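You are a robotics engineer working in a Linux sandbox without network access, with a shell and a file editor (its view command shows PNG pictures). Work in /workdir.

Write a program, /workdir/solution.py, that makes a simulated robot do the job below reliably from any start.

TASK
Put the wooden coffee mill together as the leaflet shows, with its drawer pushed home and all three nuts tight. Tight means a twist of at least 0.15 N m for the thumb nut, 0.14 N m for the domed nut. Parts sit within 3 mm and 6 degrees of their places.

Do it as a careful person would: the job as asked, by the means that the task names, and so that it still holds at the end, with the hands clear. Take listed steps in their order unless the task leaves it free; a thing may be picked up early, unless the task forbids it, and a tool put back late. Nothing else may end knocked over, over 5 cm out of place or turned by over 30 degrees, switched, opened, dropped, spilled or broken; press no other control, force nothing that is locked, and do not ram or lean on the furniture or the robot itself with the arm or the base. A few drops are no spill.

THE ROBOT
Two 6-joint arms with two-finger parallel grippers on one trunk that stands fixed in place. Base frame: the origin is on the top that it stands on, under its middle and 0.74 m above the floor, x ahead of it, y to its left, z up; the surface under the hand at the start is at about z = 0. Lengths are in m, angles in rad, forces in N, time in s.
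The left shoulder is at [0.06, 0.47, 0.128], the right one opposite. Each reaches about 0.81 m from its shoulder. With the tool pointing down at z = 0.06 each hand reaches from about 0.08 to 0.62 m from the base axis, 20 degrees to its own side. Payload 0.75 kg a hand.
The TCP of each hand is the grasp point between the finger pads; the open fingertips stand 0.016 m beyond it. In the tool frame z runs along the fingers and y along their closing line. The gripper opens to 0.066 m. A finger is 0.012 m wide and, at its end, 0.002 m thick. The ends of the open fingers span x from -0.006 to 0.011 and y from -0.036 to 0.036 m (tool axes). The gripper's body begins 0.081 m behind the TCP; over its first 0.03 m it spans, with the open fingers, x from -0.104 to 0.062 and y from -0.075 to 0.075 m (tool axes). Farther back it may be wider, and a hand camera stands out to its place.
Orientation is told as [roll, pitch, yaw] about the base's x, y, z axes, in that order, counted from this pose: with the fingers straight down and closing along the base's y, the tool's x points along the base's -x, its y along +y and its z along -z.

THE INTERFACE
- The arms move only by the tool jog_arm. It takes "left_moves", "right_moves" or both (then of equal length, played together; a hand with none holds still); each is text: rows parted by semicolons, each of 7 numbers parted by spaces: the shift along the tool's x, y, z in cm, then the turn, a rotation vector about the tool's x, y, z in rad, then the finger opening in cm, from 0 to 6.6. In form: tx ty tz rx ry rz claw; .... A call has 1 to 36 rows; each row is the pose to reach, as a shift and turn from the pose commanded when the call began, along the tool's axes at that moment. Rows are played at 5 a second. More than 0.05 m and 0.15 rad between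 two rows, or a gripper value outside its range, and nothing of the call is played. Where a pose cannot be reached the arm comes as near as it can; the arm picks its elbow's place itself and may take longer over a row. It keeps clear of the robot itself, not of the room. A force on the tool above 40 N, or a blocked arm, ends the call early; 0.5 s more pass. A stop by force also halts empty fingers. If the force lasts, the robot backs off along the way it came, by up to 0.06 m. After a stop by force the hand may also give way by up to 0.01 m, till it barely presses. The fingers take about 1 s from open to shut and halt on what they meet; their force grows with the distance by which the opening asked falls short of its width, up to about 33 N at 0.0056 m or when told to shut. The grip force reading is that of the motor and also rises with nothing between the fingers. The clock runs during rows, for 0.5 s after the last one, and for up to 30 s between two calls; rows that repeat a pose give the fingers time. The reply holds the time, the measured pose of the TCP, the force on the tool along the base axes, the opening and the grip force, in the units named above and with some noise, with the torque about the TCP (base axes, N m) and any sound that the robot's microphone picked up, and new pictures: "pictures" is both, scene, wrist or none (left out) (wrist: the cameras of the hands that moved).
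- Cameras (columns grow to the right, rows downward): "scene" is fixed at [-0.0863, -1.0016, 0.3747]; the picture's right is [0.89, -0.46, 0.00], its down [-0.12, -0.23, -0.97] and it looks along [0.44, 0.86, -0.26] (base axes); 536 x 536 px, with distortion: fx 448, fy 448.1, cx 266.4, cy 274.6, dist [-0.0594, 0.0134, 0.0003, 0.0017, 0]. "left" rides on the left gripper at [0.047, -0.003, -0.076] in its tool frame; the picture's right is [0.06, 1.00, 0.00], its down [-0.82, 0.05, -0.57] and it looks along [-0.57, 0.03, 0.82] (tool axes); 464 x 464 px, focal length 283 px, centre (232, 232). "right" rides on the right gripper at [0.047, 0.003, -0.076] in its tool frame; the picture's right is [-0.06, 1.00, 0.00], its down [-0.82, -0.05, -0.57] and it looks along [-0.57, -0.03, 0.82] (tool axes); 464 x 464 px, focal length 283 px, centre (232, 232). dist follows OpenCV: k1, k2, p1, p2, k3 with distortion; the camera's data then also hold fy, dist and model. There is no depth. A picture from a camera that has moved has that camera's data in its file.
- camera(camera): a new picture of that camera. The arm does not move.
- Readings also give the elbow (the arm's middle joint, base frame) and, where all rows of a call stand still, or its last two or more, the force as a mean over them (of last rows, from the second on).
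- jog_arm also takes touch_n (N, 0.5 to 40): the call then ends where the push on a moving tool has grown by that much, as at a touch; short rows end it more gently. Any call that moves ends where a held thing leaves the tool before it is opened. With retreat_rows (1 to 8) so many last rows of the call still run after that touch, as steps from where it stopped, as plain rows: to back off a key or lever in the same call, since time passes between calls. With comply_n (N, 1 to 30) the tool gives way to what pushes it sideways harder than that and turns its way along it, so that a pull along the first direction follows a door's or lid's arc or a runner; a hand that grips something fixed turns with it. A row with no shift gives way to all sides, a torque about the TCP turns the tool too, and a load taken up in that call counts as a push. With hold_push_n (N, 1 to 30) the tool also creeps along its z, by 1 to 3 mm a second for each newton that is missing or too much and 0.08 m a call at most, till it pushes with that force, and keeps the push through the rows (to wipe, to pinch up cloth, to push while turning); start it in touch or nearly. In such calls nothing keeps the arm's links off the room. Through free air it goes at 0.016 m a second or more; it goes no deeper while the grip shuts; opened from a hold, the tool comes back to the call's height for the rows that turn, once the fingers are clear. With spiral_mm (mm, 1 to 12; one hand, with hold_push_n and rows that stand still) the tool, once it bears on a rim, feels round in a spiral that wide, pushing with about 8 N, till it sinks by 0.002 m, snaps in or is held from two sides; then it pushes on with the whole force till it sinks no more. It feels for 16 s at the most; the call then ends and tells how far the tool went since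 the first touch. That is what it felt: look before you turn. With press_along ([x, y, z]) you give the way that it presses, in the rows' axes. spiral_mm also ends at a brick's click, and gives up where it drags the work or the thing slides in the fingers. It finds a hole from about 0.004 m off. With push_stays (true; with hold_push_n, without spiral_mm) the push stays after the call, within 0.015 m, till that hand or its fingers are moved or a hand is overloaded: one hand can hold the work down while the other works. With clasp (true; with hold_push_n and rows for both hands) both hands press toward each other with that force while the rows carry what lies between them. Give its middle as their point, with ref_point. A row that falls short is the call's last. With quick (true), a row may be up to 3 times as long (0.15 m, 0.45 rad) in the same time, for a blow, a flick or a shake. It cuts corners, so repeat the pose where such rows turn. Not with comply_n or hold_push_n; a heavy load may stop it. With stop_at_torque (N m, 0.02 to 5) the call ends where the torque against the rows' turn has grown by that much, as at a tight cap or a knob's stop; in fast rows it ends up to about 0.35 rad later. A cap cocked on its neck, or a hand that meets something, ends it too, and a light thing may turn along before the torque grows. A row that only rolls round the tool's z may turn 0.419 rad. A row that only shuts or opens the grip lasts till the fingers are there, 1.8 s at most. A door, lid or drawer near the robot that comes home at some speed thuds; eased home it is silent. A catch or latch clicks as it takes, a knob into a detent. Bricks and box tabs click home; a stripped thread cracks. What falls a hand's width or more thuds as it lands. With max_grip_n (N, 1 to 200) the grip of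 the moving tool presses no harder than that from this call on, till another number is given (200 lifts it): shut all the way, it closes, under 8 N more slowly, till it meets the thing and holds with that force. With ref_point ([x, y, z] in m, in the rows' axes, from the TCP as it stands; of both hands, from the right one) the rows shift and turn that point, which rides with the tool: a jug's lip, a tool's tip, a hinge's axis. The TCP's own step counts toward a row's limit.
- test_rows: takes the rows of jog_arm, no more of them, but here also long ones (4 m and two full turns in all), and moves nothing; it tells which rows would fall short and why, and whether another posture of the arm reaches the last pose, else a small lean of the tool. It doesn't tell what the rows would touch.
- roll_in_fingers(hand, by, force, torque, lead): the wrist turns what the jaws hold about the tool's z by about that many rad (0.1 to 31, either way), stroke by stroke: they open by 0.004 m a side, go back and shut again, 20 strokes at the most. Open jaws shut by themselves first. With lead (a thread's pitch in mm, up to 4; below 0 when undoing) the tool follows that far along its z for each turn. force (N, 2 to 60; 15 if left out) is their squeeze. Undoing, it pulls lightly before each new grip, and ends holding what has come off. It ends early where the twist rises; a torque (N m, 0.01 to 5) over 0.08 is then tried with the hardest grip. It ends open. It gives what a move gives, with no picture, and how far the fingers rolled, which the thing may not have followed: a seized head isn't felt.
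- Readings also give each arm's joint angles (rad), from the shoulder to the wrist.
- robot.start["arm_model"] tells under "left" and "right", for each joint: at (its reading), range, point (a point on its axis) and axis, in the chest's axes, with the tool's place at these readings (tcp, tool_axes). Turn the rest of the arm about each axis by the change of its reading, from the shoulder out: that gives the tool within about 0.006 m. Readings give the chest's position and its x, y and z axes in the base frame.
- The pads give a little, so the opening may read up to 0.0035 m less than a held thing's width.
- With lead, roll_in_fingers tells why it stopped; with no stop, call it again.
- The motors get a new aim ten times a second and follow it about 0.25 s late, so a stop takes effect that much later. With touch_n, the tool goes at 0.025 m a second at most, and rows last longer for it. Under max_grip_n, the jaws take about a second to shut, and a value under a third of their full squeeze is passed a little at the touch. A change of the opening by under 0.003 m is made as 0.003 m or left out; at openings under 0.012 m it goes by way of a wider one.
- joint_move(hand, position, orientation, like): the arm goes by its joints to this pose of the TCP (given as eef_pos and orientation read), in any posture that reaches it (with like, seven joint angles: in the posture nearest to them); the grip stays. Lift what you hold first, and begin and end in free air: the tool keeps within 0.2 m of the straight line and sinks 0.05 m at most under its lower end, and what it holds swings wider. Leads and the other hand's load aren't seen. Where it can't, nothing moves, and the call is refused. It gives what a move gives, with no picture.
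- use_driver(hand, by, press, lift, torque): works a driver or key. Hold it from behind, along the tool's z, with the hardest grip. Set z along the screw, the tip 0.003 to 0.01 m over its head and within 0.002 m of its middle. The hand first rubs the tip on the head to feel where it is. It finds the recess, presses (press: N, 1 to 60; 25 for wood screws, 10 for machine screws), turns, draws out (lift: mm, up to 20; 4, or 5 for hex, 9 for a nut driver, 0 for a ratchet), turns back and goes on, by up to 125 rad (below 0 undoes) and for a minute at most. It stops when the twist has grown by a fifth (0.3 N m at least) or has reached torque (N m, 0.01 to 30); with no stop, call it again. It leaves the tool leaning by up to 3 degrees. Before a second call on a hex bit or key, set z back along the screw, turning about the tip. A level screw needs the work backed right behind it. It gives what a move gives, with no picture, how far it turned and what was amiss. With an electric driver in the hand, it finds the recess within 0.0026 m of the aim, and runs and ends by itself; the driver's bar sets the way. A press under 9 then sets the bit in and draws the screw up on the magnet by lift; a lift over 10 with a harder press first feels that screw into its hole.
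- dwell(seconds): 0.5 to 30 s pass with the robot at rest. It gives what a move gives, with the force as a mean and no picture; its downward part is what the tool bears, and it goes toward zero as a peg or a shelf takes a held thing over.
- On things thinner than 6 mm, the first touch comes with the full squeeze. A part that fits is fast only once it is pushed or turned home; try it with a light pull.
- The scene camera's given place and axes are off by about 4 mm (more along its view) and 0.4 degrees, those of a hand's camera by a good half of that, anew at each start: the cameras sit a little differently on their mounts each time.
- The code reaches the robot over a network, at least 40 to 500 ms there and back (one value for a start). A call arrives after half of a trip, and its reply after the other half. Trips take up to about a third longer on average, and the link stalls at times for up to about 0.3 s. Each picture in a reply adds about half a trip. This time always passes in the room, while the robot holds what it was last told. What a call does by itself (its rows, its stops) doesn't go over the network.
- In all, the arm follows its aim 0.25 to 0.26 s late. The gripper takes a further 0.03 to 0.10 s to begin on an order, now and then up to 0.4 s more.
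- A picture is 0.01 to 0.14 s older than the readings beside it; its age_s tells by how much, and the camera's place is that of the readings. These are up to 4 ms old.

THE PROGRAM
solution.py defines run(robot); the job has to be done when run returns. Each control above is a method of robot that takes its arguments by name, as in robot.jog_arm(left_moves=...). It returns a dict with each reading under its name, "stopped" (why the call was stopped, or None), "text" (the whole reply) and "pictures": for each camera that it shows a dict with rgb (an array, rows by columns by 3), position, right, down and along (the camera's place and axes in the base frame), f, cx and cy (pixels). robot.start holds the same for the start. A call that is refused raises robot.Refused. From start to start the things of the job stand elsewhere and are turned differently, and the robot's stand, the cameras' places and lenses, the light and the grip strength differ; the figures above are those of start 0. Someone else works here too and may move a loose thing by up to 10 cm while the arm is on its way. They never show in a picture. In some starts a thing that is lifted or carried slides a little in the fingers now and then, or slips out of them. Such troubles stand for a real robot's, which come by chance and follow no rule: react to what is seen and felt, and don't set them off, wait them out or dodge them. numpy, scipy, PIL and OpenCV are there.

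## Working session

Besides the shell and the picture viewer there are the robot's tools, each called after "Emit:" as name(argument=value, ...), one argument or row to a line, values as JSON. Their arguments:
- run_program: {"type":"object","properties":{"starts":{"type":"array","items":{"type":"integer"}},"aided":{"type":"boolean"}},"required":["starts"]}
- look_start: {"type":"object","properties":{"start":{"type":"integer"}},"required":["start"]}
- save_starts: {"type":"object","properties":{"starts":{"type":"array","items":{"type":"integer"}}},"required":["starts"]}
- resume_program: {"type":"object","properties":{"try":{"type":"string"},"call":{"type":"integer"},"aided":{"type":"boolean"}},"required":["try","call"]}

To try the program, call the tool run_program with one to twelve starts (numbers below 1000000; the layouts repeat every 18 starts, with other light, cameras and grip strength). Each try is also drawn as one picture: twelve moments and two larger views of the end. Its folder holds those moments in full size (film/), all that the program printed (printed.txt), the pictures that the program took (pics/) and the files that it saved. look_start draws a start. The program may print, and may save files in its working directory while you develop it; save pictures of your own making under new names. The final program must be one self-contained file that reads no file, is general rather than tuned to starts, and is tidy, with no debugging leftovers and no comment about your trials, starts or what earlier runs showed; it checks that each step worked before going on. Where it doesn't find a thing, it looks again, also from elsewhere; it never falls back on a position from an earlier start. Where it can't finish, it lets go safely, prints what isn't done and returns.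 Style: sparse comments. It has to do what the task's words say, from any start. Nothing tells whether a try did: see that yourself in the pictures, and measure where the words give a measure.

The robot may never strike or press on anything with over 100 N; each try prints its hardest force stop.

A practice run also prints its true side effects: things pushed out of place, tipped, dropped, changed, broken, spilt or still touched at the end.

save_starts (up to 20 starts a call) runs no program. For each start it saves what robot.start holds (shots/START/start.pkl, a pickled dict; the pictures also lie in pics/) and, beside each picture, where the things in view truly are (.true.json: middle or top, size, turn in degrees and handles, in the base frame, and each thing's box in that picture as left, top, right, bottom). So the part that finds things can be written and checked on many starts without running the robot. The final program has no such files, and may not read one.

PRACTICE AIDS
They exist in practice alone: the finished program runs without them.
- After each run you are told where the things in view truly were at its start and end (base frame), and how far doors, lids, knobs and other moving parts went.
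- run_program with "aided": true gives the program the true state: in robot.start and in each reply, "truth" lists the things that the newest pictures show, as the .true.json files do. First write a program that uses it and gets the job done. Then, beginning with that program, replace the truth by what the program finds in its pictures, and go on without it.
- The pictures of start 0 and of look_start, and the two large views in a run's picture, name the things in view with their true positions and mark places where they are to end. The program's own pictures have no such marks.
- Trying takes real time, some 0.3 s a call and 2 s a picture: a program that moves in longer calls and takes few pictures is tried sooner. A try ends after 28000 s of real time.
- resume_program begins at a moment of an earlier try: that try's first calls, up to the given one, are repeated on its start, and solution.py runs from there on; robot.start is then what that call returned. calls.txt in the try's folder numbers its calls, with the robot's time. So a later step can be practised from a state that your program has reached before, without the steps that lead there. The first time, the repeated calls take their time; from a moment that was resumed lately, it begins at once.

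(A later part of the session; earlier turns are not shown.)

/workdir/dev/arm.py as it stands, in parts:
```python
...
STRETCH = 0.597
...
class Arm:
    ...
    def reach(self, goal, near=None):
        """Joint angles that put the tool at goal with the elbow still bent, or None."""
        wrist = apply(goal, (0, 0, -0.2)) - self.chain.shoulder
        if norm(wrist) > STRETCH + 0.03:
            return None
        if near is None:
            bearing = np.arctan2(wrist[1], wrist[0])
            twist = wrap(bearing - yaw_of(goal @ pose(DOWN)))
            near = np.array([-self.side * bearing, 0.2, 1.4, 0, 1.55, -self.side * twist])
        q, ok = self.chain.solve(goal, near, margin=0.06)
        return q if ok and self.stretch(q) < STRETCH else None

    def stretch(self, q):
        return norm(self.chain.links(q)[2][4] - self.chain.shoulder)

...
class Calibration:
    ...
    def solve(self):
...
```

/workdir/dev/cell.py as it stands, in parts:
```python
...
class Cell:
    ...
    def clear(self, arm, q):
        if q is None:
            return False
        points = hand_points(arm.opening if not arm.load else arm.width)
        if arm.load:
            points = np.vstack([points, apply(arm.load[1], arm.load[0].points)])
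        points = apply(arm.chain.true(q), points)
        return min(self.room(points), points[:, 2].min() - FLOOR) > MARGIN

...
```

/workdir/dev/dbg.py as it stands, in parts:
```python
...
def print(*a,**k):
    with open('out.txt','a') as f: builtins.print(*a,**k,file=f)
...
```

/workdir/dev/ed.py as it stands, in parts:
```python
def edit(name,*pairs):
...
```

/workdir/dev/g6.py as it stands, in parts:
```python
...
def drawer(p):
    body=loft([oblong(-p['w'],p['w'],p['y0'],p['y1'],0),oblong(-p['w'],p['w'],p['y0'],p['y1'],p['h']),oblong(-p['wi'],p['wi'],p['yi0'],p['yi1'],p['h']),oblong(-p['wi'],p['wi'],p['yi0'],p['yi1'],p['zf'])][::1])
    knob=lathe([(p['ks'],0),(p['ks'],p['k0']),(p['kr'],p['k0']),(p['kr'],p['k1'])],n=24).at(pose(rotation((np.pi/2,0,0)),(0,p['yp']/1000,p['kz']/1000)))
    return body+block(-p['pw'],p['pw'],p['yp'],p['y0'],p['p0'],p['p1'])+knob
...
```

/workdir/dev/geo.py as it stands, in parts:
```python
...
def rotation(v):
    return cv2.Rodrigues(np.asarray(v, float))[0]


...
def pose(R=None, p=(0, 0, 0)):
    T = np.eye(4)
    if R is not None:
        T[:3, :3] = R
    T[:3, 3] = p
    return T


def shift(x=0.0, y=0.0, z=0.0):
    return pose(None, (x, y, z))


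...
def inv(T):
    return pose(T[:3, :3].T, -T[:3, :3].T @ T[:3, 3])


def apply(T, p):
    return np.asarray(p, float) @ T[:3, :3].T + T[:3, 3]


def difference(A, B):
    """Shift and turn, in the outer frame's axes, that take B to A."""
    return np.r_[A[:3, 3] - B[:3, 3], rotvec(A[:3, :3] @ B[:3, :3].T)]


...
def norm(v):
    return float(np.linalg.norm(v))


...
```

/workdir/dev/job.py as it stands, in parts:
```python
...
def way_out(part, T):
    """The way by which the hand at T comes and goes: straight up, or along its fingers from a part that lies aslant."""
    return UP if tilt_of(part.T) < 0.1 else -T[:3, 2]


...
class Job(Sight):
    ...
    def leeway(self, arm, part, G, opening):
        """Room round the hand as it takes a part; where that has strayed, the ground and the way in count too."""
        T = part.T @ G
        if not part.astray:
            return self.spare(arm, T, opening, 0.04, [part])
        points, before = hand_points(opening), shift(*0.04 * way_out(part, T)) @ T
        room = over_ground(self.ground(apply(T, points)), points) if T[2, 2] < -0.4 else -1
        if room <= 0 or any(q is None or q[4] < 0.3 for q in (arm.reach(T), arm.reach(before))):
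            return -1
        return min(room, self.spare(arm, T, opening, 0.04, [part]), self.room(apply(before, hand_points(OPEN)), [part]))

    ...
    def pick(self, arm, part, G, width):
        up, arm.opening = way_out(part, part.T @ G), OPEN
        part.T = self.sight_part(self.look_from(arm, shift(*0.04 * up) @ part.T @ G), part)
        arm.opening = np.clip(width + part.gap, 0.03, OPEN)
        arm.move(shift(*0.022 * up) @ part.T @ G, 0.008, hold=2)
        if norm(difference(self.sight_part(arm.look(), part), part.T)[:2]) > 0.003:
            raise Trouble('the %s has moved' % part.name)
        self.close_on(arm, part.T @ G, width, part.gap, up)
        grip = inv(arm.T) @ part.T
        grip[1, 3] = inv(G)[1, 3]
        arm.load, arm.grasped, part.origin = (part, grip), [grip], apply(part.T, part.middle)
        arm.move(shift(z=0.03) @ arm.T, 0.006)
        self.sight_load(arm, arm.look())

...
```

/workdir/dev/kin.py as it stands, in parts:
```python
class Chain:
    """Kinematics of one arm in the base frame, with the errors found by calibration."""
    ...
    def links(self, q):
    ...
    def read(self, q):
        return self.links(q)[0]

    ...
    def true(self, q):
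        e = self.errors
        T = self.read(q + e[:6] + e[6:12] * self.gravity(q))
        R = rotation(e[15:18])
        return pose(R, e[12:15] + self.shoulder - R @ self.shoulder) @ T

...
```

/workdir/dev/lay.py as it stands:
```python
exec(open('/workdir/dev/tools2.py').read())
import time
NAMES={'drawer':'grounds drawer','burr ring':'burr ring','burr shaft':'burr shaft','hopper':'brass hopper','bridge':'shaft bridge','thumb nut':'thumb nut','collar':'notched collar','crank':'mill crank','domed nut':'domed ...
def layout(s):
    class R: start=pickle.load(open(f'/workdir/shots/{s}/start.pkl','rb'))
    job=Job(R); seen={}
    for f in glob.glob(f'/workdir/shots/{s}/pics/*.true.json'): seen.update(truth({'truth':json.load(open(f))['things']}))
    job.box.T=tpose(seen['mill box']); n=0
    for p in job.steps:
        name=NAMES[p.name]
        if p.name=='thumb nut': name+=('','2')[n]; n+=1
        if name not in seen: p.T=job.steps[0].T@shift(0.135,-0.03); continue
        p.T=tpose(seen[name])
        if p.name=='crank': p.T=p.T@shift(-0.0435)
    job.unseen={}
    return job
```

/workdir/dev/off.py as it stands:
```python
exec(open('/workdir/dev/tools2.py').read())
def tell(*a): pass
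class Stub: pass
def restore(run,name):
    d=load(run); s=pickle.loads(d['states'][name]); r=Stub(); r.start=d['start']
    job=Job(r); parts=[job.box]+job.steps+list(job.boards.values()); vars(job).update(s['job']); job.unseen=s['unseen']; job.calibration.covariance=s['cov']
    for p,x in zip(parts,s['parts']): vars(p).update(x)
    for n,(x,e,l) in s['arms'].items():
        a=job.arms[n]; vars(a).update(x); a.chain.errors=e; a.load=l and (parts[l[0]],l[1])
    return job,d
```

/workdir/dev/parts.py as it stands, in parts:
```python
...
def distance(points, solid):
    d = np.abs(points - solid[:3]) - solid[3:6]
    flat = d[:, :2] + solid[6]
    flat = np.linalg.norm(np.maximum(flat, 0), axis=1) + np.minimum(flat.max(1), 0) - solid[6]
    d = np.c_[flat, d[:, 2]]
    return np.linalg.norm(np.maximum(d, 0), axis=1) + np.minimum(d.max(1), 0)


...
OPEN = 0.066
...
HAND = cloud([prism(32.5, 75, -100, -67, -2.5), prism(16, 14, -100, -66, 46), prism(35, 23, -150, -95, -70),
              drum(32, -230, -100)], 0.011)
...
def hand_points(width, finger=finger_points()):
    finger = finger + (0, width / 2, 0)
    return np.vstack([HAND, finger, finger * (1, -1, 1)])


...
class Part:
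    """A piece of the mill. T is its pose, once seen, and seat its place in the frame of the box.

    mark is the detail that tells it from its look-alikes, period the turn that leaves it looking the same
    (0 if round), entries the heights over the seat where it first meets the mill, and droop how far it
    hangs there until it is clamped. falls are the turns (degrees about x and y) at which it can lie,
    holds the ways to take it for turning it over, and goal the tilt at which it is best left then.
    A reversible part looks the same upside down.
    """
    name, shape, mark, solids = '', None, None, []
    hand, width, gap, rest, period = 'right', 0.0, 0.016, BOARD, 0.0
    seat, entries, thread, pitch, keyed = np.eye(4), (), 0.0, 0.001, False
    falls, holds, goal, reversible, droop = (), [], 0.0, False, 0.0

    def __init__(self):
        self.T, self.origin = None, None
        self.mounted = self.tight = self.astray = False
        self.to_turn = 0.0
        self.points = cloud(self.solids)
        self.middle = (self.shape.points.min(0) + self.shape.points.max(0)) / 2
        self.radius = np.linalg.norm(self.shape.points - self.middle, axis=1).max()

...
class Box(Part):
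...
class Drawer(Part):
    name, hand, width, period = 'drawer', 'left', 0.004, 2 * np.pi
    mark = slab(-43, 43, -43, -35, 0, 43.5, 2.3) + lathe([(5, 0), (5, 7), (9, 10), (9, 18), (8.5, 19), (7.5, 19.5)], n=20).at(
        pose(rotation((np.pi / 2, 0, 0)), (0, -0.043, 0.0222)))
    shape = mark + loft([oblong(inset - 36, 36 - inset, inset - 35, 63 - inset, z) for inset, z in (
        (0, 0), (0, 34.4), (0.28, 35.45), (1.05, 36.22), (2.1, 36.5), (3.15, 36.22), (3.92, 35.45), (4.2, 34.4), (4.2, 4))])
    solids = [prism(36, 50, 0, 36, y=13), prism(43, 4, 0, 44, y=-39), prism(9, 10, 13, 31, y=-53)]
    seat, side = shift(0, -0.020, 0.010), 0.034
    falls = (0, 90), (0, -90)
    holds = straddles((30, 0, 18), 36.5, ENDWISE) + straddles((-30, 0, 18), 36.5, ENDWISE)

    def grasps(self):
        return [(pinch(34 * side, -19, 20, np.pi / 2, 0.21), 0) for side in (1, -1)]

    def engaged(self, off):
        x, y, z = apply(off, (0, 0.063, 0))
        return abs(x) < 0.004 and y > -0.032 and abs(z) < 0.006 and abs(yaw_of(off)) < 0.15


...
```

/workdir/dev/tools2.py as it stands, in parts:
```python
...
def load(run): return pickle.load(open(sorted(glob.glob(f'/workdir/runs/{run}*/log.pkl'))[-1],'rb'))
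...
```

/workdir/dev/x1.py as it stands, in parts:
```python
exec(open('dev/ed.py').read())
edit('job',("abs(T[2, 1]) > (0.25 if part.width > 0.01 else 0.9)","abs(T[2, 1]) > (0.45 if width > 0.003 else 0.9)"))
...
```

```bash
cd /workdir; export OMP_NUM_THREADS=1; cat dev/tools2.py; cat > dev/y1.py <<'E'
exec(open('/workdir/dev/off.py').read())
import glob
job,d=restore('044_start128','cal')
a=job.left
print(d['start']['arm_model']['left'])
def metrics(a,q):
    T=a.chain.read(q); P=apply(T,hand_points(0.066)); s=a.chain.points[0]
    r=np.hypot(*(P[:,:2]-s[:2]).T); k=r.argmin()
    _,_,pts=a.chain.links(q)
    # distance to upper arm segment
    A,B=pts[1],pts[2]; t=np.clip((P-A)@(B-A)/((B-A)@(B-A)),0,1); du=np.linalg.norm(P-(A+t[:,None]*(B-A)),axis=1)
    return r[k],P[k,2],du.min(),q[2]
L=d['log']
for i in (165,167,169,174,180,191,202):
    r=L[i][2]
    if 'left_joint angles' in r: print(i,np.round(metrics(a,np.array(r['left_joint angles'])[Chain.USED]),3))
rows=[]
for f in sorted(glob.glob('/workdir/runs/04[2-4]*/log.pkl'))+sorted(glob.glob('/workdir/runs/03[5-9]*/log.pkl')):
    L=pickle.load(open(f,'rb'))['log']
    for i,(c,k,r) in enumerate(L):
        if c=='jog_arm':
            n='left' if 'left_moves' in k else 'right'
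            q=np.array(r[n+'_joint angles'])[Chain.USED]
            if q[2]>2.3 or 'robot' in r['text']: rows.append((*metrics(job.arms[n],q),'robot' in r['text'],f.split('/')[-2],i,n))
rows.sort()
for r in rows[:30]: print(np.round(r[:4],3),r[4:])
print(max(r[3] for r in rows))
E
python3 dev/y1.py; grep -l "robot's body\|meet" runs/*/out.txt
```

```text
import pickle, glob, json, sys
from PIL import Image
for _f in ('geo','vis','parts','kin','arm','cell','job'): exec(open(f'/workdir/dev/{_f}.py').read())
_t=open('/workdir/dev/tools.py').read(); exec(_t[_t.index('np.set_print'):])
def load(run): return pickle.load(open(sorted(glob.glob(f'/workdir/runs/{run}*/log.pkl'))[-1],'rb'))
def mk(d,i):
    r=d['views'][i]; v=View(dict(rgb=r['rgb'],f=r['f'],cx=232,cy=232),r['T']); v.cover(finger_areas(r['width']),inv(r['mount'])); v.i=i
    v.tool,v.q,v.width=r['tool'],r['q'],r['width']; return v
def note(*a,**k): print(*a)
{'at': [0.94702, 0.58503, 0.0, 0.62151, 0.00017, 1.94918, 0.94527], 'range': [[-3.05433, 3.05433], [-1.81514, 1.22173], [0.0, 0.0], [0.03491, 3.10669], [-3.05433, 3.05433], [-1.8326, 2.19911], [-3.05433, 3.05433]], 'point': [[0.06, 0.47, -0.048], [0.06, 0.47, 0.0], [0.06, 0.47, 0.0], [0.1858, 0.2952, 0.2173], [0.2949, 0.1435, 0.2885], [0.3495, 0.0677, 0.3241], [0.3486, 0.0689, 0.2194]], 'axis': [[0.0, 0.0, -1.0], [0.8117, 0.5841, 0.0], [0.0, 0.0, 0.0], [0.8117, 0.5841, 0.0], [-0.5458, 0.7584, -0.3562], [0.8117, 0.5841, -0.0001], [0.0084, -0.0114, 0.9999]], 'slides': [False, False, False, False, False, False, False], 'tcp': [0.3479, 0.07, 0.1244], 'tool_axes': [[-1.0, 0.001, 0.0076], [0.0011, 0.9999, 0.0114], [-0.0076, 0.0114, -0.9999]]}
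165 [0.115 0.169 0.121 2.442]
167 [0.125 0.17  0.131 2.409]
169 [0.092 0.149 0.093 2.632]
174 [0.103 0.168 0.11  2.519]
180 [0.091 0.149 0.092 2.634]
191 [0.092 0.15  0.093 2.632]
202 [0.092 0.157 0.093 2.635]
[0.052 0.263 0.102 2.321] (False, '043_start110', 553, 'right')
[0.053 0.268 0.105 2.306] (False, '037_start38', 527, 'right')
[0.079 0.249 0.115 2.344] (False, '037_start38', 525, 'right')
[0.08  0.247 0.116 2.346] (False, '043_start110', 551, 'right')
[0.091 0.149 0.092 2.635] (False, '044_start128', 181, 'left')
[0.091 0.149 0.092 2.634] (False, '044_start128', 192, 'left')
[0.091 0.149 0.092 2.634] (True, '044_start128', 180, 'left')
[0.091 0.157 0.093 2.635] (False, '044_start128', 203, 'left')
[0.092 0.157 0.093 2.635] (True, '044_start128', 202, 'left')
[0.092 0.149 0.093 2.632] (True, '044_start128', 169, 'left')
[0.092 0.149 0.093 2.632] (False, '044_start128', 170, 'left')
[0.092 0.15  0.093 2.632] (True, '044_start128', 191, 'left')
[0.092 0.156 0.093 2.634] (False, '044_start128', 214, 'left')
[0.092 0.156 0.093 2.634] (True, '044_start128', 213, 'left')
[0.096 0.247 0.139 2.306] (False, '043_start113', 386, 'right')
[0.098 0.334 0.162 2.515] (False, '043_start116', 15, 'right')
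[0.098 0.145 0.1   2.587] (False, '039_start37', 879, 'right')
[0.099 0.331 0.166 2.515] (False, '043_start113', 15, 'right')
[0.099 0.329 0.166 2.519] (False, '044_start122', 15, 'right')
[0.102 0.332 0.17  2.506] (False, '042_start104', 15, 'right')
[0.102 0.335 0.17  2.498] (False, '044_start131', 15, 'right')
[0.102 0.157 0.106 2.546] (False, '043_start110', 541, 'right')
[0.103 0.336 0.173 2.491] (False, '042_start107', 15, 'right')
[0.103 0.168 0.11  2.519] (False, '044_start128', 174, 'left')
[0.103 0.145 0.105 2.525] (False, '039_start37', 881, 'right')
[0.104 0.169 0.111 2.515] (False, '044_start128', 163, 'left')
[0.104 0.335 0.173 2.492] (False, '044_start125', 15, 'right')
[0.105 0.168 0.113 2.513] (False, '044_start128', 185, 'left')
[0.105 0.169 0.113 2.513] (False, '044_start128', 207, 'left')
[0.105 0.167 0.113 2.515] (False, '044_start128', 196, 'left')
2.723
runs/044_start128/out.txt
```

```bash
cd /workdir; export OMP_NUM_THREADS=1; sed -n 1,200p runs/044_start123/out.txt | grep -n "drawer\|box\|Trouble\| in " | sed -n 1,45p | cut -c1-200
```

```text
15:[64] survey drawer 0.63 0.63 0.39 0.36 0.35
20:[65] drawer grasp [-0.034  -0.0188  0.0374] 12.032113697747281
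21:[67] box 0.78 571 [ 0.2 -0.2  0.3  4.7] <0 v30>
22:[68] box 0.81 397 [ 0.8 -0.9 -1.6 -9.3] <1 v31>
23:[70] refind drawer 0.65 [ 0.1  0.1 -0.5  0.4] <2 v32>
24:[72] refind drawer 0.63 [-0.2 -0.2  0.1  3. ] <3 v33>
28:[84] box 0.26 373 [-19.6  22.2  -0.  -80.6] <5 v35>
29:Trouble with the drawer: the box is not where it was.
30:   TRUTH mill box [0.21, -0.104] -78/0; grounds drawer [-125  -72   27] -33/4
32:[97] find box 0.76 385 [-32.2 -61.7  -0.4 564.6] <6 v36>
33:[103] inspect drawer 3 0.63/0.64 1166.0 tilt 0 [282. 274.  32.] <7 v37>
34:   TRUTH mill box [0.21, -0.104] -78/0; grounds drawer [-351  145   31] -17/0
35:[103] box off [-43.2 -50.9 560.1]
36:[106] box 0.82 451 [-0.3  0.3  0.2  0.1] <8 v40>
39:[117] box 0.83 457 [ 0.2 -1.1  0.2  6.9] <9 v41>
40:[117] box off [-2.9 -2.   4.2]
41:[117] drawer grasp [-0.034  -0.0188  0.0374] 12.032113697747281
42:[120] box 0.79 568 [0.5 0.5 0.5 4.2] <10 v42>
43:[121] box 0.78 411 [ 0.3  1.8  0.  -4. ] <11 v43>
44:[123] refind drawer 0.63 [-0.2 -0.  -0.4  1.9] <12 v44>
45:[125] refind drawer 0.63 [0.1 0.1 0.3 1.4] <13 v45>
49:[137] box 0.79 411 [ 0.6 -0.  -1.2 -0.2] <15 v47>
52:   TRUTH mill box [0.251, -0.055] -110/0; grounds drawer [   1 -122   31] 0/0
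53:[142] box 0.77 410 [-0.  -0.4 -1.5 -0.6] <17 v49>
54:[142] in [ 0. -1. -1.] [-0.  -0.4 -0.3 -1.2  1.2 -0.6]
55:[147] box 0.82 555 [-0.6 -1.7  0.1  2. ] <18 v50>
56:[147] drawer out 44.4 0.70 199 <19 v50>
57:   TRUTH mill box [0.251, -0.055] -110/0; grounds drawer [ -1 -65  31] 1/2
58:[153] box 0.77 610 [ 1.7 -0.2  0.5 -4.1] <20 v51>
59:[153] drawer out 0.1 0.58 175 <21 v51>
60:   TRUTH mill box [0.253, -0.056] -110/0; grounds drawer [ -1 -20  31] 0/0
69:[166] box 0.79 514 [ 0.5 -0.2  0.1 -8. ] <26 v55>
71:[168] box 0.84 454 [ 0.   0.3  0.  -1.7] <28 v56>
74:[181] box 0.81 565 [ 0.5  0.   0.2 -0.6] <29 v57>
76:   TRUTH mill box [0.253, -0.056] -110/0; burr ring [ 1  1 92] -20/0
85:[195] box 0.72 494 [-0.6  0.1 -0.1  2.9] <35 v61>
87:[197] box 0.86 306 [ 0.4  0.1 -0.1 -1.6] <37 v62>
90:[215] box 0.83 508 [0.1 0.2 0.2 1.7] <38 v63>
92:   TRUTH mill box [0.253, -0.056] -110/0; burr shaft [  0   1 117] -3/0
101:[228] box 0.72 383 [-0.9 -0.5  0.6 -1.9] <44 v67>
103:[230] box 0.78 161 [ 0.4 -0.1  0.4  2.4] <46 v68>
106:[244] box 0.83 255 [ 0.5 -0.3  0.1  0.3] <47 v69>
108:   TRUTH mill box [0.254, -0.056] -110/0; brass hopper [  1   1 116] -29/0
117:[258] box 0.82 176 [-0.9 -0.5  0.1 -1.1] <53 v73>
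119:[260] box 0.97 118 [-0.1  0.1  0.2 -0.2] <55 v74>
```

```bash
cd /workdir; cat dev/vis.py
```

```text
class Shape:
    """A triangle mesh with the edges that can show in a picture."""

    def __init__(self, points, faces, wires=()):
        self.points, self.faces, self.wires = np.array(points, float), np.array(faces, int).reshape(-1, 3), list(wires)
        a, b, c = self.points[self.faces].transpose(1, 0, 2)
        normals = np.cross(b - a, c - a)
        self.normals = normals / np.maximum(np.linalg.norm(normals, axis=1, keepdims=True), 1e-15)
        sides = {}
        for k, face in enumerate(self.faces.tolist()):
            for i in range(3):
                sides.setdefault(tuple(sorted((face[i], face[i - 1]))), []).append(k)
        pairs = [(e, f) for e, f in sides.items() if len(f) == 2]
        self.ends = np.array([e for e, _ in pairs] + self.wires, int).reshape(-1, 2)
        self.beside = np.array([f for _, f in pairs], int).reshape(-1, 2)
        self.crease = np.einsum('ij,ij->i', *self.normals[self.beside].transpose(1, 0, 2)) < 0.85

    def __add__(self, other):
        n = len(self.points)
        return Shape(np.vstack([self.points, other.points]), np.vstack([self.faces, other.faces + n]),
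                     self.wires + [(i + n, j + n) for i, j in other.wires])

    def at(self, T):
        return Shape(apply(T, self.points), self.faces, self.wires)

    def outline(self, eye):
        front = np.einsum('ij,ij->i', self.normals, eye - self.points[self.faces[:, 0]]) > 0
        a, b = front[self.beside].T
        return self.ends[np.r_[(a != b) | (self.crease & a), np.ones(len(self.wires), bool)]], front


def loft(rings, closed=False):
    """Skin over rings of points that run counter-clockwise, from the lowest ring up."""
    m, n = len(rings), len(rings[0])
    faces = []
    for k in range(m if closed else m - 1):
        lo, hi = k * n, (k + 1) % m * n
        for i in range(n):
            j = (i + 1) % n
            faces += [(lo + i, lo + j, hi + j), (lo + i, hi + j, hi + i)]
    points = np.vstack(rings)
    if not closed:
        points = np.vstack([points, rings[0].mean(0), rings[-1].mean(0)])
        for i in range(n):
            j = (i + 1) % n
            faces += [(m * n, j, i), (m * n + 1, (m - 1) * n + i, (m - 1) * n + j)]
    return Shape(points, faces)


def circle(r, z, x=0.0, y=0.0, n=36):
    a = np.arange(n) * 2 * np.pi / n
    return np.c_[x + r * np.cos(a), y + r * np.sin(a), np.full(n, z)] / 1000


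def oblong(x0, x1, y0, y1, z):
    return np.array([(x0, y0, z), (x1, y0, z), (x1, y1, z), (x0, y1, z)]) / 1000


def lathe(profile, x=0.0, y=0.0, closed=False, n=36):
    return loft([circle(r, z, x, y, n) for r, z in profile], closed)


def block(x0, x1, y0, y1, z0, z1):
    return loft([oblong(x0, x1, y0, y1, z) for z in (z0, z1)])


def slab(x0, x1, y0, y1, z0, z1, edge, corner=None):
    """A block with rounded edges and corners."""
    corner = edge + 0.1 if corner is None else corner
    a = (np.arange(16) % 4 / 3 + np.arange(16) // 4) * np.pi / 2
    centres = np.repeat([(x1 - corner, y1 - corner), (x0 + corner, y1 - corner),
                         (x0 + corner, y0 + corner), (x1 - corner, y0 + corner)], 4, 0)
    b = np.radians([0, 30, 60, 90])
    levels = [(edge * (1 - np.sin(t)), z0 + edge * (1 - np.cos(t))) for t in b]
    levels += [(edge * (1 - np.cos(t)), z1 - edge * (1 - np.sin(t))) for t in b]
    return loft([np.c_[centres + (corner - inset) * np.c_[np.cos(a), np.sin(a)], np.full(16, z)] / 1000
                 for inset, z in levels])


def wire(points, closed=True):
    n = len(points)
    return Shape(points, [], [(i, (i + 1) % n) for i in range(n if closed else n - 1)])


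def hidden(points, scene):
    """Which points (camera frame) lie behind a face of the (shape, pose in the camera frame) pairs."""
    out = np.zeros(len(points), bool)
    rays = points.astype(np.float32)
    reach = 1 - 0.0007 / np.linalg.norm(points, axis=1)
    for shape, T in scene:
        a, b, c = apply(T, shape.points)[shape.faces].transpose(1, 0, 2)
        volume = np.einsum('ij,ij->i', a, np.cross(b, c))
        front = volume < 0
        a, b, c, volume = a[front], b[front], c[front], volume[front]
        u, v, w = (rays @ np.cross(p, q).T.astype(np.float32) for p, q in ((a, b), (b, c), (c, a)))
        i, j = np.nonzero((u <= 0) & (v <= 0) & (w <= 0))
        near = volume[j] > (u[i, j] + v[i, j] + w[i, j]) * reach[i]
        out[i[near]] = True
    return out


class View:
    """A hand camera's picture, with the camera's pose and the area that the fingers cover."""

    def __init__(self, picture, T):
        self.rgb = np.asarray(picture['rgb'])
        self.image = cv2.GaussianBlur(self.rgb.astype(np.float32), (0, 0), 0.6)
        self.f, self.centre = picture['f'], np.array([picture['cx'], picture['cy']]) - 0.5
        self.T = T
        self.covered = np.zeros(self.rgb.shape[:2], np.uint8)
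        self.maps = None

    def pixels(self, points):
        return self.f * points[..., :2] / np.maximum(points[..., 2:], 1e-3) + self.centre

    def project(self, points):
        return self.pixels(apply(inv(self.T), points))

    def on_plane(self, uv, z):
        uv = np.asarray(uv, float)
        rays = np.concatenate([(uv - self.centre) / self.f, np.ones(uv.shape[:-1] + (1,))], -1) @ self.T[:3, :3].T
        return self.T[:3, 3] + rays * ((z - self.T[2, 3]) / np.minimum(rays[..., 2:], -1e-3))

    def cover(self, areas, T):
        for points in areas:
            uv = np.clip(self.pixels(apply(T, points)), -3000, 3000)
            cv2.fillConvexPoly(self.covered, cv2.convexHull(np.round(uv).astype(np.int32)), 1)
        self.covered = cv2.dilate(self.covered, np.ones((7, 7), np.uint8))

    def edge_maps(self):
        """Edge strength in eight directions, spread by a few pixels."""
        if self.maps is None:
            gx, gy = (cv2.Sobel(self.image, cv2.CV_32F, *d) / 8 for d in ((1, 0), (0, 1)))
            floor = 8 + 0.25 * self.image.mean(2)
            maps = []
            for a in np.arange(8) * np.pi / 8:
                across, along = (np.linalg.norm(gx * np.cos(b) + gy * np.sin(b), axis=2) for b in (a, a + np.pi / 2))
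                g = np.maximum(across - along, 0) ** 2
                g = (g / (g + floor)).astype(np.float32)
                g = cv2.GaussianBlur(cv2.dilate(g, np.ones((3, 3))), (0, 0), 1.2) - 0.5 * cv2.GaussianBlur(g, (0, 0), 6)
                g[self.covered > 0] = 0.15
                maps.append(g)
            self.maps = maps
        return self.maps

    def free(self, uv):
        h, w = self.covered.shape
        u, v = np.round(uv).astype(int).T
        inside = (u > 2) & (v > 2) & (u < w - 3) & (v < h - 3)
        return inside & (self.covered[np.clip(v, 0, h - 1), np.clip(u, 0, w - 1)] == 0)

    def samples(self, shape, T, others=(), spacing=3.0, everywhere=False):
        """Visible edge points of a shape: their two mesh points and the share between them."""
        M = inv(self.T) @ T
        ends, _ = shape.outline(inv(M)[:3, 3])
        P = apply(M, shape.points)[ends]
        ahead = P[..., 2].min(1) > 0.02
        ends, P = ends[ahead], P[ahead]
        length = np.minimum(np.linalg.norm(np.diff(self.pixels(P), axis=1)[:, 0], axis=1), 1500)
        total = np.r_[0, np.cumsum(length)]
        s = np.arange(spacing / 2, total[-1], spacing)
        k = np.searchsorted(total, s, 'right') - 1
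        t = (s - total[k]) / length[k]
        points = P[k, 0] + (P[k, 1] - P[k, 0]) * t[:, None]
        keep = np.nonzero(self.free(self.pixels(points)) | everywhere)[0]
        scene = [(shape, M)] + [(o, inv(self.T) @ To) for o, To in others]
        keep = keep[~hidden(points[keep], scene)]
        return ends[k[keep]], t[keep]

    def trace(self, points, ends, t):
        """World points, pixels and edge normals of samples."""
        a, b = points[ends].transpose(1, 0, 2)
        P = a + (b - a) * t[:, None]
        d = self.project(b) - self.project(a)
        d /= np.maximum(np.linalg.norm(d, axis=1, keepdims=True), 1e-9)
        return P, self.project(P), np.c_[-d[:, 1], d[:, 0]]

    def edges(self, uv, normals, reach):
        """Offsets and strengths of the colour edges along each normal."""
        s = np.arange(-reach - 1.5, reach + 1.6, 0.5)
        line = uv[:, None] + normals[:, None] * s[None, :, None]
        along = np.c_[normals[:, 1], -normals[:, 0]][:, None]
        colour = sum(cv2.remap(self.image, (line + k * along).astype(np.float32), None, cv2.INTER_CUBIC,
                               borderMode=cv2.BORDER_REPLICATE) for k in (-1.3, 0, 1.3)) / 3
        step = colour[:, 2:] - colour[:, :-2]
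        grey = step.mean(2, keepdims=True)
        g = np.sqrt(grey[..., 0] ** 2 + 3 * ((step - grey) ** 2).sum(2))
        left, mid, right = g[:, :-2], g[:, 1:-1], g[:, 2:]
        peak = (mid >= left) & (mid > right) & self.free(line[:, 2:-2].reshape(-1, 2)).reshape(mid.shape)
        offset = s[2:-2] + 0.25 * (left - right) / np.minimum(left + right - 2 * mid, -1e-6)
        floor = 8 + 0.25 * colour[:, 2:-2].mean(2)
        return offset, np.where(peak, mid ** 2 / (mid ** 2 + floor), 0)

    def jacobian(self, P, normals, pivot):
        """Pixel motion along the normals for a shift and a turn about pivot, in world axes."""
        C = apply(inv(self.T), P)
        g = np.c_[normals, -(normals * C[:, :2]).sum(1) / C[:, 2]] * (self.f / C[:, 2:]) @ self.T[:3, :3].T
        return np.c_[g, np.cross(P - pivot, g)]


def pick_edges(offset, strength, predicted, sigma):
    r = offset - predicted[:, None]
    w = strength * np.exp(-0.5 * (r / sigma) ** 2)
    k = w.argmax(1)
    rows = np.arange(len(k))
    return offset[rows, k], w[rows, k]


class Fit:
    def __init__(self, T, score, count, covariance=None):
        self.T, self.score, self.count, self.covariance = T, score, count, covariance


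def fit(views, shape, T, spread, others=(), reaches=(8, 4, 2.5), prior=None):
    """Lay a shape's edges on those of the pictures.

    spread: 6 x k matrix, the one-sigma shifts and turns (world axes, about T's origin) that the pose may take.
    """
    prior = T if prior is None else prior
    x = np.linalg.lstsq(spread, difference(T, prior), rcond=None)[0]
    H, score, count = np.eye(len(x)), 0.0, 0
    for reach in reaches:
        T = moved(prior, spread @ x)
        parts = []
        for view in views:
            P, uv, normals = view.trace(apply(T, shape.points), *view.samples(shape, T, others))
            if len(P):
                parts.append((*view.edges(uv, normals, reach), view.jacobian(P, normals, T[:3, 3]) @ spread))
        if not parts:
            return Fit(T, 0.0, 0, spread @ spread.T)
        offset, strength, J = (np.vstack(p) for p in zip(*parts))
        dx = np.zeros(len(x))
        for sigma in np.geomspace(reach * 0.6, max(0.6, reach * 0.2), 7):
            target, w = pick_edges(offset, strength, J @ dx, sigma)
            w = w / (4 * sigma ** 2)
            H = (J.T * w) @ J + np.eye(len(x))
            dx = np.linalg.solve(H, (J.T * w) @ target - x)
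        x = x + dx
        score, count = pick_edges(offset, strength, J @ dx, 0.8)[1].mean(), len(J)
    return Fit(moved(prior, spread @ x), score, count, spread @ np.linalg.inv(H) @ spread.T)


def freedom(T, shifts, turns):
    """Spread along the axes of T: shifts in mm, turns in degrees."""
    R = T[:3, :3]
    S = np.block([[R * np.array(shifts) / 1000, np.zeros((3, 3))], [np.zeros((3, 3)), R * np.radians(turns)]])
    return S[:, np.abs(S).max(0) > 0]


def search(views, shape, T, radius, turns=(0.0,), keep=4, detail=120):
    """The best places for a shape within radius of T and turned about the vertical, as (score, pose) pairs."""
    step = 2.5 * min(norm(T[:3, 3] - view.T[:3, 3]) / view.f for view in views)
    line = np.arange(-int(radius / step), int(radius / step) + 1) * step
    grid = np.stack([*np.meshgrid(line, line), np.zeros((len(line),) * 2)], -1).reshape(-1, 3)
    found = []
    for turn in turns:
        Tt = moved(T, np.array([0, 0, 0, 0, 0, turn]))
        scores = np.zeros((len(line),) * 2, np.float32)
        for view in views:
            P, _, normals = view.trace(apply(Tt, shape.points), *view.samples(shape, Tt, everywhere=True))
            if len(P) < 10:
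                continue
            maps = view.edge_maps()
            some = np.linspace(0, len(P) - 1, min(len(P), detail)).astype(int)
            bins = np.round(np.arctan2(*normals[some].T[::-1]) * 8 / np.pi).astype(int) % 8
            K = np.array([[view.f, 0, view.centre[0]], [0, view.f, view.centre[1]], [0, 0, 1]])
            warp, seen = np.c_[K @ view.T[:2, :3].T * step, np.zeros(3)], np.zeros_like(scores)
            for direction, corner in zip(bins, apply(inv(view.T), P[some] + grid[0]) @ K.T):
                warp[:, 2] = corner
                seen += cv2.warpPerspective(maps[direction], warp, seen.shape, flags=cv2.WARP_INVERSE_MAP, borderValue=0.15)
            seen /= len(some)
            scores += seen if len(views) == 1 else 0.5 * (seen + cv2.dilate(seen, np.ones((3, 3))))
        peaks = np.nonzero((scores == cv2.dilate(scores, np.ones((7, 7)))).ravel())[0]
        for k in peaks[np.argsort(-scores.ravel()[peaks])[:keep]]:
            found.append((scores.ravel()[k] / len(views), shift(*grid[k]) @ Tt))
    return sorted(found, key=lambda f: -f[0])[:keep]


def spread_of(covariance):
    values, vectors = np.linalg.eigh(covariance)
    return vectors * np.sqrt(np.maximum(values, 1e-14))


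def about(spread, T, pivot):
    """A spread whose turns go about pivot, told about the origin of T."""
    return np.vstack([spread[:3] + np.cross(spread[3:].T, T[:3, 3] - pivot).T, spread[3:]])
```

```bash
cd /workdir; export OMP_NUM_THREADS=1; python3 - <<'E'
import pickle,numpy as np
d=pickle.load(open('runs/044_start123/log.pkl','rb'))
L=d['log']
for i in range(65,86):
    c,k,r=L[i]
    T={t['name']:t for t in r.get('truth') or []}
    b=T.get('mill box'); dr=T.get('grounds drawer')
    print(i,c,{a:(b_ if not isinstance(b_,str) else (len(b_.split(';')) if a!='camera' else b_)) for a,b_ in k.items()}, r.get('left_eef_pos'), r.get('left_ft_force'), b and (b['centre'],b['yaw']), dr and dr['centre'])
E
```

```text
65 jog_arm {'left_moves': 18} [0.1138, 0.0452, 0.0698] [0.2, 4.4, 2.4] ([0.242, -0.041, 0.077], -110.0) [0.277, 0.272, 0.031]
66 camera {'camera': 'left'} None None ([0.242, -0.041, 0.077], -110.0) [0.277, 0.272, 0.031]
67 camera {'camera': 'right'} None None ([0.242, -0.041, 0.077], -110.0) [0.277, 0.272, 0.031]
68 jog_arm {'left_moves': 14} [0.259, 0.3088, 0.0843] [5.5, -6.7, -1.8] ([0.242, -0.041, 0.077], -110.0) [0.277, 0.272, 0.031]
69 camera {'camera': 'left'} None None ([0.242, -0.041, 0.077], -110.0) [0.277, 0.272, 0.031]
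70 jog_arm {'left_moves': 5} [0.2598, 0.3098, 0.0694] [-1.3, -0.2, 3.9] ([0.242, -0.041, 0.077], -110.0) [0.277, 0.272, 0.031]
71 camera {'camera': 'left'} None None ([0.242, -0.041, 0.077], -110.0) [0.277, 0.272, 0.031]
72 jog_arm {'left_moves': 10} [0.2605, 0.3097, 0.0614] [-0.4, 0.7, 5.0] ([0.242, -0.041, 0.077], -110.0) [0.277, 0.272, 0.031]
73 jog_arm {'left_moves': 10} [0.2605, 0.3102, 0.0615] [0.2, 0.3, 4.9] ([0.242, -0.041, 0.077], -110.0) [0.277, 0.272, 0.031]
74 jog_arm {'left_moves': 10} [0.2595, 0.31, 0.06] [1.8, -0.3, 3.7] ([0.242, -0.041, 0.077], -110.0) [0.277, 0.272, 0.031]
75 jog_arm {'left_moves': 9} [0.2602, 0.3093, 0.0521] [0.4, 1.3, 4.9] ([0.242, -0.041, 0.077], -110.0) [0.277, 0.272, 0.031]
76 jog_arm {'left_moves': 6} [0.2602, 0.3102, 0.0467] [0.6, 0.2, 7.6] ([0.242, -0.041, 0.077], -110.0) [0.277, 0.272, 0.031]
77 jog_arm {'left_moves': 2} [0.2604, 0.3104, 0.0466] [2.1, -1.1, -3.1] ([0.242, -0.041, 0.077], -110.0) [0.277, 0.272, 0.031]
78 jog_arm {'left_moves': 2} [0.2605, 0.3107, 0.0466] [1.2, -3.1, 0.1] ([0.242, -0.041, 0.077], -110.0) [0.277, 0.272, 0.031]
79 jog_arm {'left_moves': 6} [0.2593, 0.3102, 0.0741] [1.2, -1.1, -8.4] ([0.242, -0.041, 0.077], -110.0) [0.276, 0.273, 0.058]
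80 camera {'camera': 'left'} None None ([0.242, -0.041, 0.077], -110.0) [0.276, 0.273, 0.059]
81 jog_arm {'left_moves': 20} [0.1107, 0.0476, 0.0891] [-0.3, -0.9, 3.2] ([0.21, -0.104, 0.077], -78.0) [0.112, 0.004, 0.06]
82 jog_arm {'left_moves': 7} [0.114, 0.0453, 0.0619] [-0.3, 0.6, 6.5] ([0.21, -0.104, 0.077], -78.0) [0.116, 0.001, 0.037]
83 camera {'camera': 'right'} None None ([0.21, -0.104, 0.077], -78.0) [0.116, 0.001, 0.037]
84 jog_arm {'left_moves': 4} [0.1107, 0.0477, 0.0493] [0.6, -1.6, 6.7] ([0.21, -0.104, 0.077], -78.0) [0.114, 0.003, 0.027]
85 jog_arm {'left_moves': 6} [0.1091, 0.0503, 0.0733] [0.3, -1.0, -6.6] ([0.21, -0.104, 0.077], -78.0) [0.114, 0.006, 0.049]
```

```bash
cd /workdir; export OMP_NUM_THREADS=1; cat > dev/y2.py <<'E'
exec(open('/workdir/dev/off.py').read())
job,d=restore('044_start123','cal')
a=job.left; L=d['log']
v=d['views'][34]; print(v['call'],v['load'][0])
grip=v['load'][1]
q0=v['q']
c,k,r=L[81]; print(r['text'][:700])
T0=a.chain.read(q0)
q=q0
for row in k['left_moves'].split(';'):
    x=np.array(row.split(),float); T=T0@pose(rotation(x[3:6]),x[:3]/100)
    q,ok=a.chain.solve(T,q,a.chain.read); Tt=a.chain.true(q); D=Tt@grip
    P=apply(inv(job.box.T)@D,job.drawer.points); H=apply(inv(job.box.T)@Tt,hand_points(0.004))
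    print((D[:3,3]*1000).round(), '%.0f %.0f'%(1000*min(distance(P,s).min() for s in Box.solids),1000*min(distance(H,s).min() for s in Box.solids)),q.round(2))
print(L[80][2].get('time_s'),L[79][2]['time_s'],L[81][2]['time_s'])
E
python3 dev/y2.py; ls runs/044_start123 runs/044_start123/film | head -40; cat runs/044_start123/printed.txt | tail -30 | cut -c1-300
```

```text
81 Drawer
time_s: 162.2
left_eef_pos: [0.1107, 0.0476, 0.0891]
left_orientation: [-0.028, -0.148, -0.293]
left_ft_force: [-0.3, -0.9, 3.2]
left_torque: [0.32, 0.06, 0.03]
left_grip_width: 0.0032
left_gripper_force: 32.9
left_joint angles: [1.511, 0.255, 0.0, 1.716, -0.145, 1.1, 1.278]
left_elbow: [0.068, 0.337, 0.403]
right_eef_pos: [0.3039, -0.3155, 0.2445]
right_orientation: [0.0, -0.121, 1.658]
right_ft_force: [-0.9, -0.6, -0.7]
right_torque: [-0.02, 0.01, 0.0]
right_grip_width: 0.0653
right_gripper_force: 0.1
right_joint angles: [0.489, -0.264, 0.0, 1.803, 0.11, 1.557, -1.168]
right_elbow: [0.042, -0.48, 0.4329]
left joints allow a turn about the tool's z of: [4.189, -1.745]
chest position: [0.000
[279. 276.  52.] 195 205 [ 0.75 -0.31  2.39 -0.11  0.92  0.78]
[279. 276.  67.] 196 210 [ 0.75 -0.34  2.36 -0.1   0.98  0.77]
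[279. 277.  82.] 196 215 [ 0.75 -0.36  2.32 -0.1   1.04  0.76]
[278. 253.  81.] 174 194 [ 0.81 -0.3   2.26 -0.1   1.06  0.8 ]
[275. 229.  86.] 150 177 [ 0.88 -0.25  2.2  -0.1   1.08  0.84]
[269. 205.  90.] 126 157 [ 0.94 -0.2   2.14 -0.1   1.1   0.88]
[262. 180.  94.] 102 136 [ 1.   -0.15  2.08 -0.1   1.12  0.92]
[252. 155.  97.] 77 116 [ 1.06 -0.11  2.02 -0.1   1.14  0.96]
[240. 131.  99.] 56 100 [ 1.13 -0.06  1.95 -0.1   1.16  1.  ]
[225. 107. 101.] 31 90 [ 1.19 -0.01  1.89 -0.1   1.18  1.03]
[208.  84. 102.] 8 81 [ 1.25  0.03  1.83 -0.11  1.2   1.07]
[189.  62. 103.] 6 66 [ 1.31  0.08  1.77 -0.11  1.22  1.11]
[167.  42. 103.] 6 64 [ 1.38  0.12  1.71 -0.11  1.24  1.15]
[143.  23. 103.] 5 76 [ 1.44  0.17  1.65 -0.11  1.26  1.19]
[118.   5. 102.] 11 92 [ 1.5   0.22  1.59 -0.11  1.28  1.23]
[117.   7.  83.] 11 88 [ 1.5   0.23  1.63 -0.11  1.23  1.24]
[117.   7.  68.] 10 86 [ 1.51  0.24  1.66 -0.11  1.18  1.25]
[117.   7.  53.] 10 82 [ 1.51  0.26  1.69 -0.12  1.14  1.26]
[116.   8.  38.] 17 74 [ 1.51  0.28  1.72 -0.12  1.09  1.27]
[116.   8.  38.] 17 74 [ 1.51  0.28  1.72 -0.12  1.09  1.27]
None 156.3 162.2
runs/044_start123:
calls.txt
film
film.png
log.pkl
out.txt
pics
printed.txt
solution.py

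runs/044_start123/film:
00_0s.png
01_44s.png
02_104s.png
03_153s.png
04_235s.png
05_329s.png
06_505s.png
07_693s.png
08_858s.png
09_1005s.png
10_1236s.png
11_1428s.png
```

```bash
cd /workdir; export OMP_NUM_THREADS=1; python3 - <<'E'
import pickle,numpy as np
d=pickle.load(open('runs/044_start123/log.pkl','rb'))
L=d['log']
for i in [79,80,81,82,83]+list(range(130,140)):
    c,k,r=L[i]
    T={t['name']:t for t in r.get('truth') or []}
    b=T.get('mill box'); dr=T.get('grounds drawer')
    print(i,c,{a:(b_ if not isinstance(b_,str) else (len(b_.split(';')) if a!='camera' else b_)) for a,b_ in k.items()}, r.get('left_eef_pos'), r.get('left_orientation'), b and (b['centre'],b['yaw']), dr and (dr['centre'],dr['yaw'],dr['tilt'],dr['foot_top_z']))
E
cat runs/044_start123/printed.txt | head; tail -5 runs/044_start123/calls.txt
```

```text
79 jog_arm {'left_moves': 6} [0.2593, 0.3102, 0.0741] [-0.026, -0.169, -0.024] ([0.242, -0.041, 0.077], -110.0) ([0.276, 0.273, 0.058], -95.0, 0, [0.037, 0.08])
80 camera {'camera': 'left'} None None ([0.242, -0.041, 0.077], -110.0) ([0.276, 0.273, 0.059], -95.0, 0, [0.037, 0.08])
81 jog_arm {'left_moves': 20} [0.1107, 0.0476, 0.0891] [-0.028, -0.148, -0.293] ([0.21, -0.104, 0.077], -78.0) ([0.112, 0.004, 0.06], -110.0, 14, [0.024, 0.097])
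82 jog_arm {'left_moves': 7} [0.114, 0.0453, 0.0619] [-0.026, -0.141, -0.285] ([0.21, -0.104, 0.077], -78.0) ([0.116, 0.001, 0.037], -110.0, 7, [0.006, 0.067])
83 camera {'camera': 'right'} None None ([0.21, -0.104, 0.077], -78.0) ([0.116, 0.001, 0.037], -110.0, 7, [0.006, 0.067])
130 jog_arm {'left_moves': 2} [0.2631, 0.3096, 0.0458] [-0.028, -0.187, -0.019] ([0.251, -0.055, 0.077], -110.0) ([0.279, 0.27, 0.031], -95.0, 0, [0.01, 0.052])
131 jog_arm {'left_moves': 2} [0.2635, 0.3098, 0.046] [-0.026, -0.189, -0.021] ([0.251, -0.055, 0.077], -110.0) ([0.279, 0.271, 0.031], -96.0, 0, [0.01, 0.052])
132 jog_arm {'left_moves': 6} [0.2624, 0.3104, 0.0731] [-0.022, -0.183, -0.03] ([0.251, -0.055, 0.077], -110.0) ([0.278, 0.272, 0.058], -96.0, 0, [0.037, 0.079])
133 camera {'camera': 'left'} None None ([0.251, -0.055, 0.077], -110.0) ([0.278, 0.272, 0.058], -96.0, 0, [0.037, 0.08])
134 jog_arm {'left_moves': 21} [0.1223, 0.0317, 0.089] [-0.019, -0.162, -0.284] ([0.251, -0.055, 0.077], -110.0) ([0.126, -0.012, 0.074], -110.0, 1, [0.052, 0.096])
135 jog_arm {'left_moves': 7} [0.1259, 0.0328, 0.0594] [-0.016, -0.159, -0.274] ([0.251, -0.055, 0.077], -110.0) ([0.129, -0.011, 0.043], -109.0, 1, [0.021, 0.066])
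136 camera {'camera': 'right'} None None ([0.251, -0.055, 0.077], -110.0) ([0.129, -0.011, 0.043], -109.0, 1, [0.021, 0.065])
137 camera {'camera': 'left'} None None ([0.251, -0.055, 0.077], -110.0) ([0.129, -0.011, 0.043], -109.0, 1, [0.021, 0.065])
138 jog_arm {'left_moves': 10} [0.132, 0.0296, 0.0504] [-0.017, -0.155, -0.284] ([0.251, -0.055, 0.077], -110.0) ([0.135, -0.014, 0.034], -110.0, 1, [0.012, 0.057])
139 jog_arm {'left_moves': 7} [0.133, 0.0292, 0.0465] [-0.006, -0.152, -0.283] ([0.251, -0.055, 0.077], -110.0) ([0.136, -0.014, 0.031], -110.0, 0, [0.01, 0.052])
634 1415.3 s jog_arm
635 1417.2 s jog_arm
636 1422.5 s jog_arm
637 1422.6 s camera
638 1427.7 s jog_arm
```

```bash
cd /workdir; export OMP_NUM_THREADS=1; for f in parts arm cell job; do cp dev/$f.py dev/${f}_v5.py; done; cat dev/ed.py; python3 - <<'E'
exec(open('dev/ed.py').read())
edit('arm',
("""        \"\"\"Joint angles that put the tool at goal with the elbow still bent, or None.\"\"\"""",
 """        \"\"\"Joint angles that put the tool at goal with the arm neither stretched nor folded up, or None.\"\"\""""),
("""        return q if ok and self.stretch(q) < STRETCH else None
""","""        return q if ok and self.stretch(q) < STRETCH and not self.folded(q) else None

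    def folded(self, q):
        \"\"\"Whether the hand comes too near the upper arm.\"\"\"
        T, _, joints = self.chain.links(q)
        points, link = apply(T, HAND) - joints[1], joints[2] - joints[1]
        along = np.clip(points @ link / (link @ link), 0, 1)
        return np.linalg.norm(points - np.outer(along, link), axis=1).min() < 0.102
"""))
edit('cell',
("""        points = hand_points(arm.opening if not arm.load else arm.width)
        if arm.load:
            points = np.vstack([points, apply(arm.load[1], arm.load[0].points)])
        points = apply(arm.chain.true(q), points)
""","""        T = arm.chain.true(q)
        points = apply(T, hand_points(arm.width if arm.load else arm.opening))
        if arm.load:
            part, grip = arm.load
            points = np.vstack([points] + [apply(shift(z=-dip) @ T @ grip, part.points) for dip in {0, part.dip}])
"""))
edit('parts',
("""    hangs there until it is clamped. falls are""","""    hangs there until it is clamped; dip is how far it may swing down in the fingers. falls are"""),
("""    falls, holds, goal, reversible, droop = (), [], 0.0, False, 0.0
""","""    falls, holds, goal, reversible, droop, dip = (), [], 0.0, False, 0.0, 0.0
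"""),
("""        self.to_turn = 0.0
""","""        self.to_turn, self.misses = 0.0, []
"""),
("""    seat, side = shift(0, -0.020, 0.010), 0.034
""","""    seat, side, dip = shift(0, -0.020, 0.010), 0.034, 0.025
"""))
edit('job',
("""        T = part.T @ G
        if not part.astray:
            return self.spare""","""        T = part.T @ G
        if sum(norm(difference(T, U) / (0.01, 0.01, 0.01, 0.3, 0.3, 0.3)) < 1 for U in part.misses) > 1:
            return -1
        if not part.astray:
            return self.spare"""),
("""        up, arm.opening = way_out(part, part.T @ G), OPEN
""","""        up, arm.opening = way_out(part, part.T @ G), OPEN
        part.misses.append(part.T @ G)
"""),
("""        grip = inv(arm.T) @ part.T
        grip[1, 3]""","""        part.misses.pop()
        grip = inv(arm.T) @ part.T
        grip[1, 3]"""))
E
sed -n '/^class Part/,/"""$/p' dev/parts.py | head -12; cat dev/k1.py dev/k7.py
```

```text
def edit(name,*pairs):
    p=f'/workdir/dev/{name}.py'; s=open(p).read()
    for pair in pairs:
        if len(pair)==3:
            a,b,new=pair; i=s.index(a); j=s.index(b,i+1) if b else len(s); s=s[:i]+new+s[j:]
        else:
            assert s.count(pair[0])>=1, pair[0]
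            s=s.replace(*pair)
    open(p,'w').write(s)
class Part:
    """A piece of the mill. T is its pose, once seen, and seat its place in the frame of the box.

    mark is the detail that tells it from its look-alikes, period the turn that leaves it looking the same
    (0 if round), entries the heights over the seat where it first meets the mill, and droop how far it
    hangs there until it is clamped; dip is how far it may swing down in the fingers. falls are the turns (degrees about x and y) at which it can lie,
    holds the ways to take it for turning it over, and goal the tilt at which it is best left then.
    A reversible part looks the same upside down.
    """
exec(open('/workdir/dev/lay.py').read())
def note(*a,**k): pass
for s in range(18):
    job=layout(s); job.home=job.box.T; t=time.time()
    ok=job.drawer_grasp(job.box.T,0.007) is not None and job.workable(job.box.T)
    B=job.box.T if ok else next((B for B in job.box_poses() if job.drawer_grasp(B,0.014) is not None),None)
    if B is None: print(s,'NONE'); continue
    d=difference(B,job.home); out=[]; job.box.T=B
    for p in job.steps:
        if p is not job.drawer:
            arm=job.arms[p.hand]
            try: G,seat=job.plan(arm,p); out.append('%.3f'%arm.stretch(arm.reach(shift(z=p.entries[0]+0.02)@B@seat@G)))
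            except Trouble: out.append('FAIL')
        p.T=B@p.seat; p.mounted=True
    print(s,B[:2,3].round(3),np.degrees(yaw_of(B)).round(),'move %.0f %.0f'%(norm(d[:2])*1000,np.degrees(d[5])),*out,'%.0fs'%(time.time()-t))
exec(open('/workdir/dev/lay.py').read())
import collections
LAST=[]
def note(*a,**k): LAST.append(a)
def tell(*a): pass
BAS={'burr ring':(47,93,130),'hopper':(61,114),'thumb nut':(58,122),'collar':(75,105),'domed nut':(54,105),'crank':(40,),'bridge':(70,110),'drawer':(60,),'burr shaft':(5,)}
rng=np.random.default_rng(int(sys.argv[1])); N=int(sys.argv[2]); ks=[int(a) for a in sys.argv[3:]] or range(10)
base={}
def setup(s):
    job=layout(s); job.home=job.box.T
    if s not in base: base[s]=job.box.T if job.workable(job.box.T) else next(job.box_poses())
    job.box.T=base[s]; seen={}
    for f in glob.glob(f'/workdir/shots/{s}/pics/*.true.json'): seen.update(truth({'truth':json.load(open(f))['things']}))
    for h,n in (('left','mill parts board'),('right','mill fittings board')): job.boards[h].T=upright(tpose(seen[n]),0)
    return job
for k in ks:
    npost=len(setup(0).steps[k].postures())
    for j in range(npost):
        res=[]; t0=time.time()
        for _ in range(N):
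            job=setup(int(rng.integers(18))); part=job.steps[k]; arm=job.arms[part.hand]
            for p in job.steps[:k]: p.T=job.box.T@p.seat; p.mounted=True
            o=part.T[:2,3]
            while True:
                xy=o+(job.box.T[:2,3]-o)*rng.random()+rng.normal(0,0.05,2); T=spin(rng.random()*6.28,(*xy,0))@part.postures()[j]
                for z in (0,BOARD):
                    U=shift(z=z)@T; P=apply(U,part.shape.points); g=job.ground(P+(0,0,0.0001))
                    if -0.0002<g.min()<0.001 and job.ground(apply(U,[part.middle])*(1,1,0)+(0,0,z+0.0001)).min()<0.001 and job.room(apply(U,part.points),[part])>0.001: break
                else: continue
                break
            part.T=U; part.astray=True; txt=''
            job.pick=lambda *a:None
            def set_down(arm,T,gap):
                t=np.degrees(tilt_of(T)); i=min(int(np.searchsorted(BAS[part.name],t)),len(part.postures())-1); global txt; txt+='>%d'%t
                m=apply(T,part.middle); yaw=np.arctan2(T[1,2],T[0,2]) if i and part.falls[0][0]==0 else yaw_of(T)
                part.T=spin(yaw,(m[0],m[1],BOARD))@part.postures()[i]
            job.set_down=set_down
            try:
                for n in range(4):
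                    if job.takeable(arm,part): txt+='ok'; break
                    job.turn_over(arm,part)
                else: txt+='LOOP'
            except Trouble as e: txt+='SPOT' if 'spot' in str(e) else 'HOLD(%s box %.0f,other %.0f)'%((apply(part.T,part.middle)*1000).round().astype(int),min(distance(apply(inv(job.box.T)@part.T,part.points),s).min() for s in Box.solids)*1000,job.room(apply(part.T,part.points),[part,job.box])*1000)
            res.append(txt)
        print(part.name,([(0,0)]+list(part.falls))[j],dict(collections.Counter(res)),'%.0fs'%((time.time()-t0)/N),flush=True)
```

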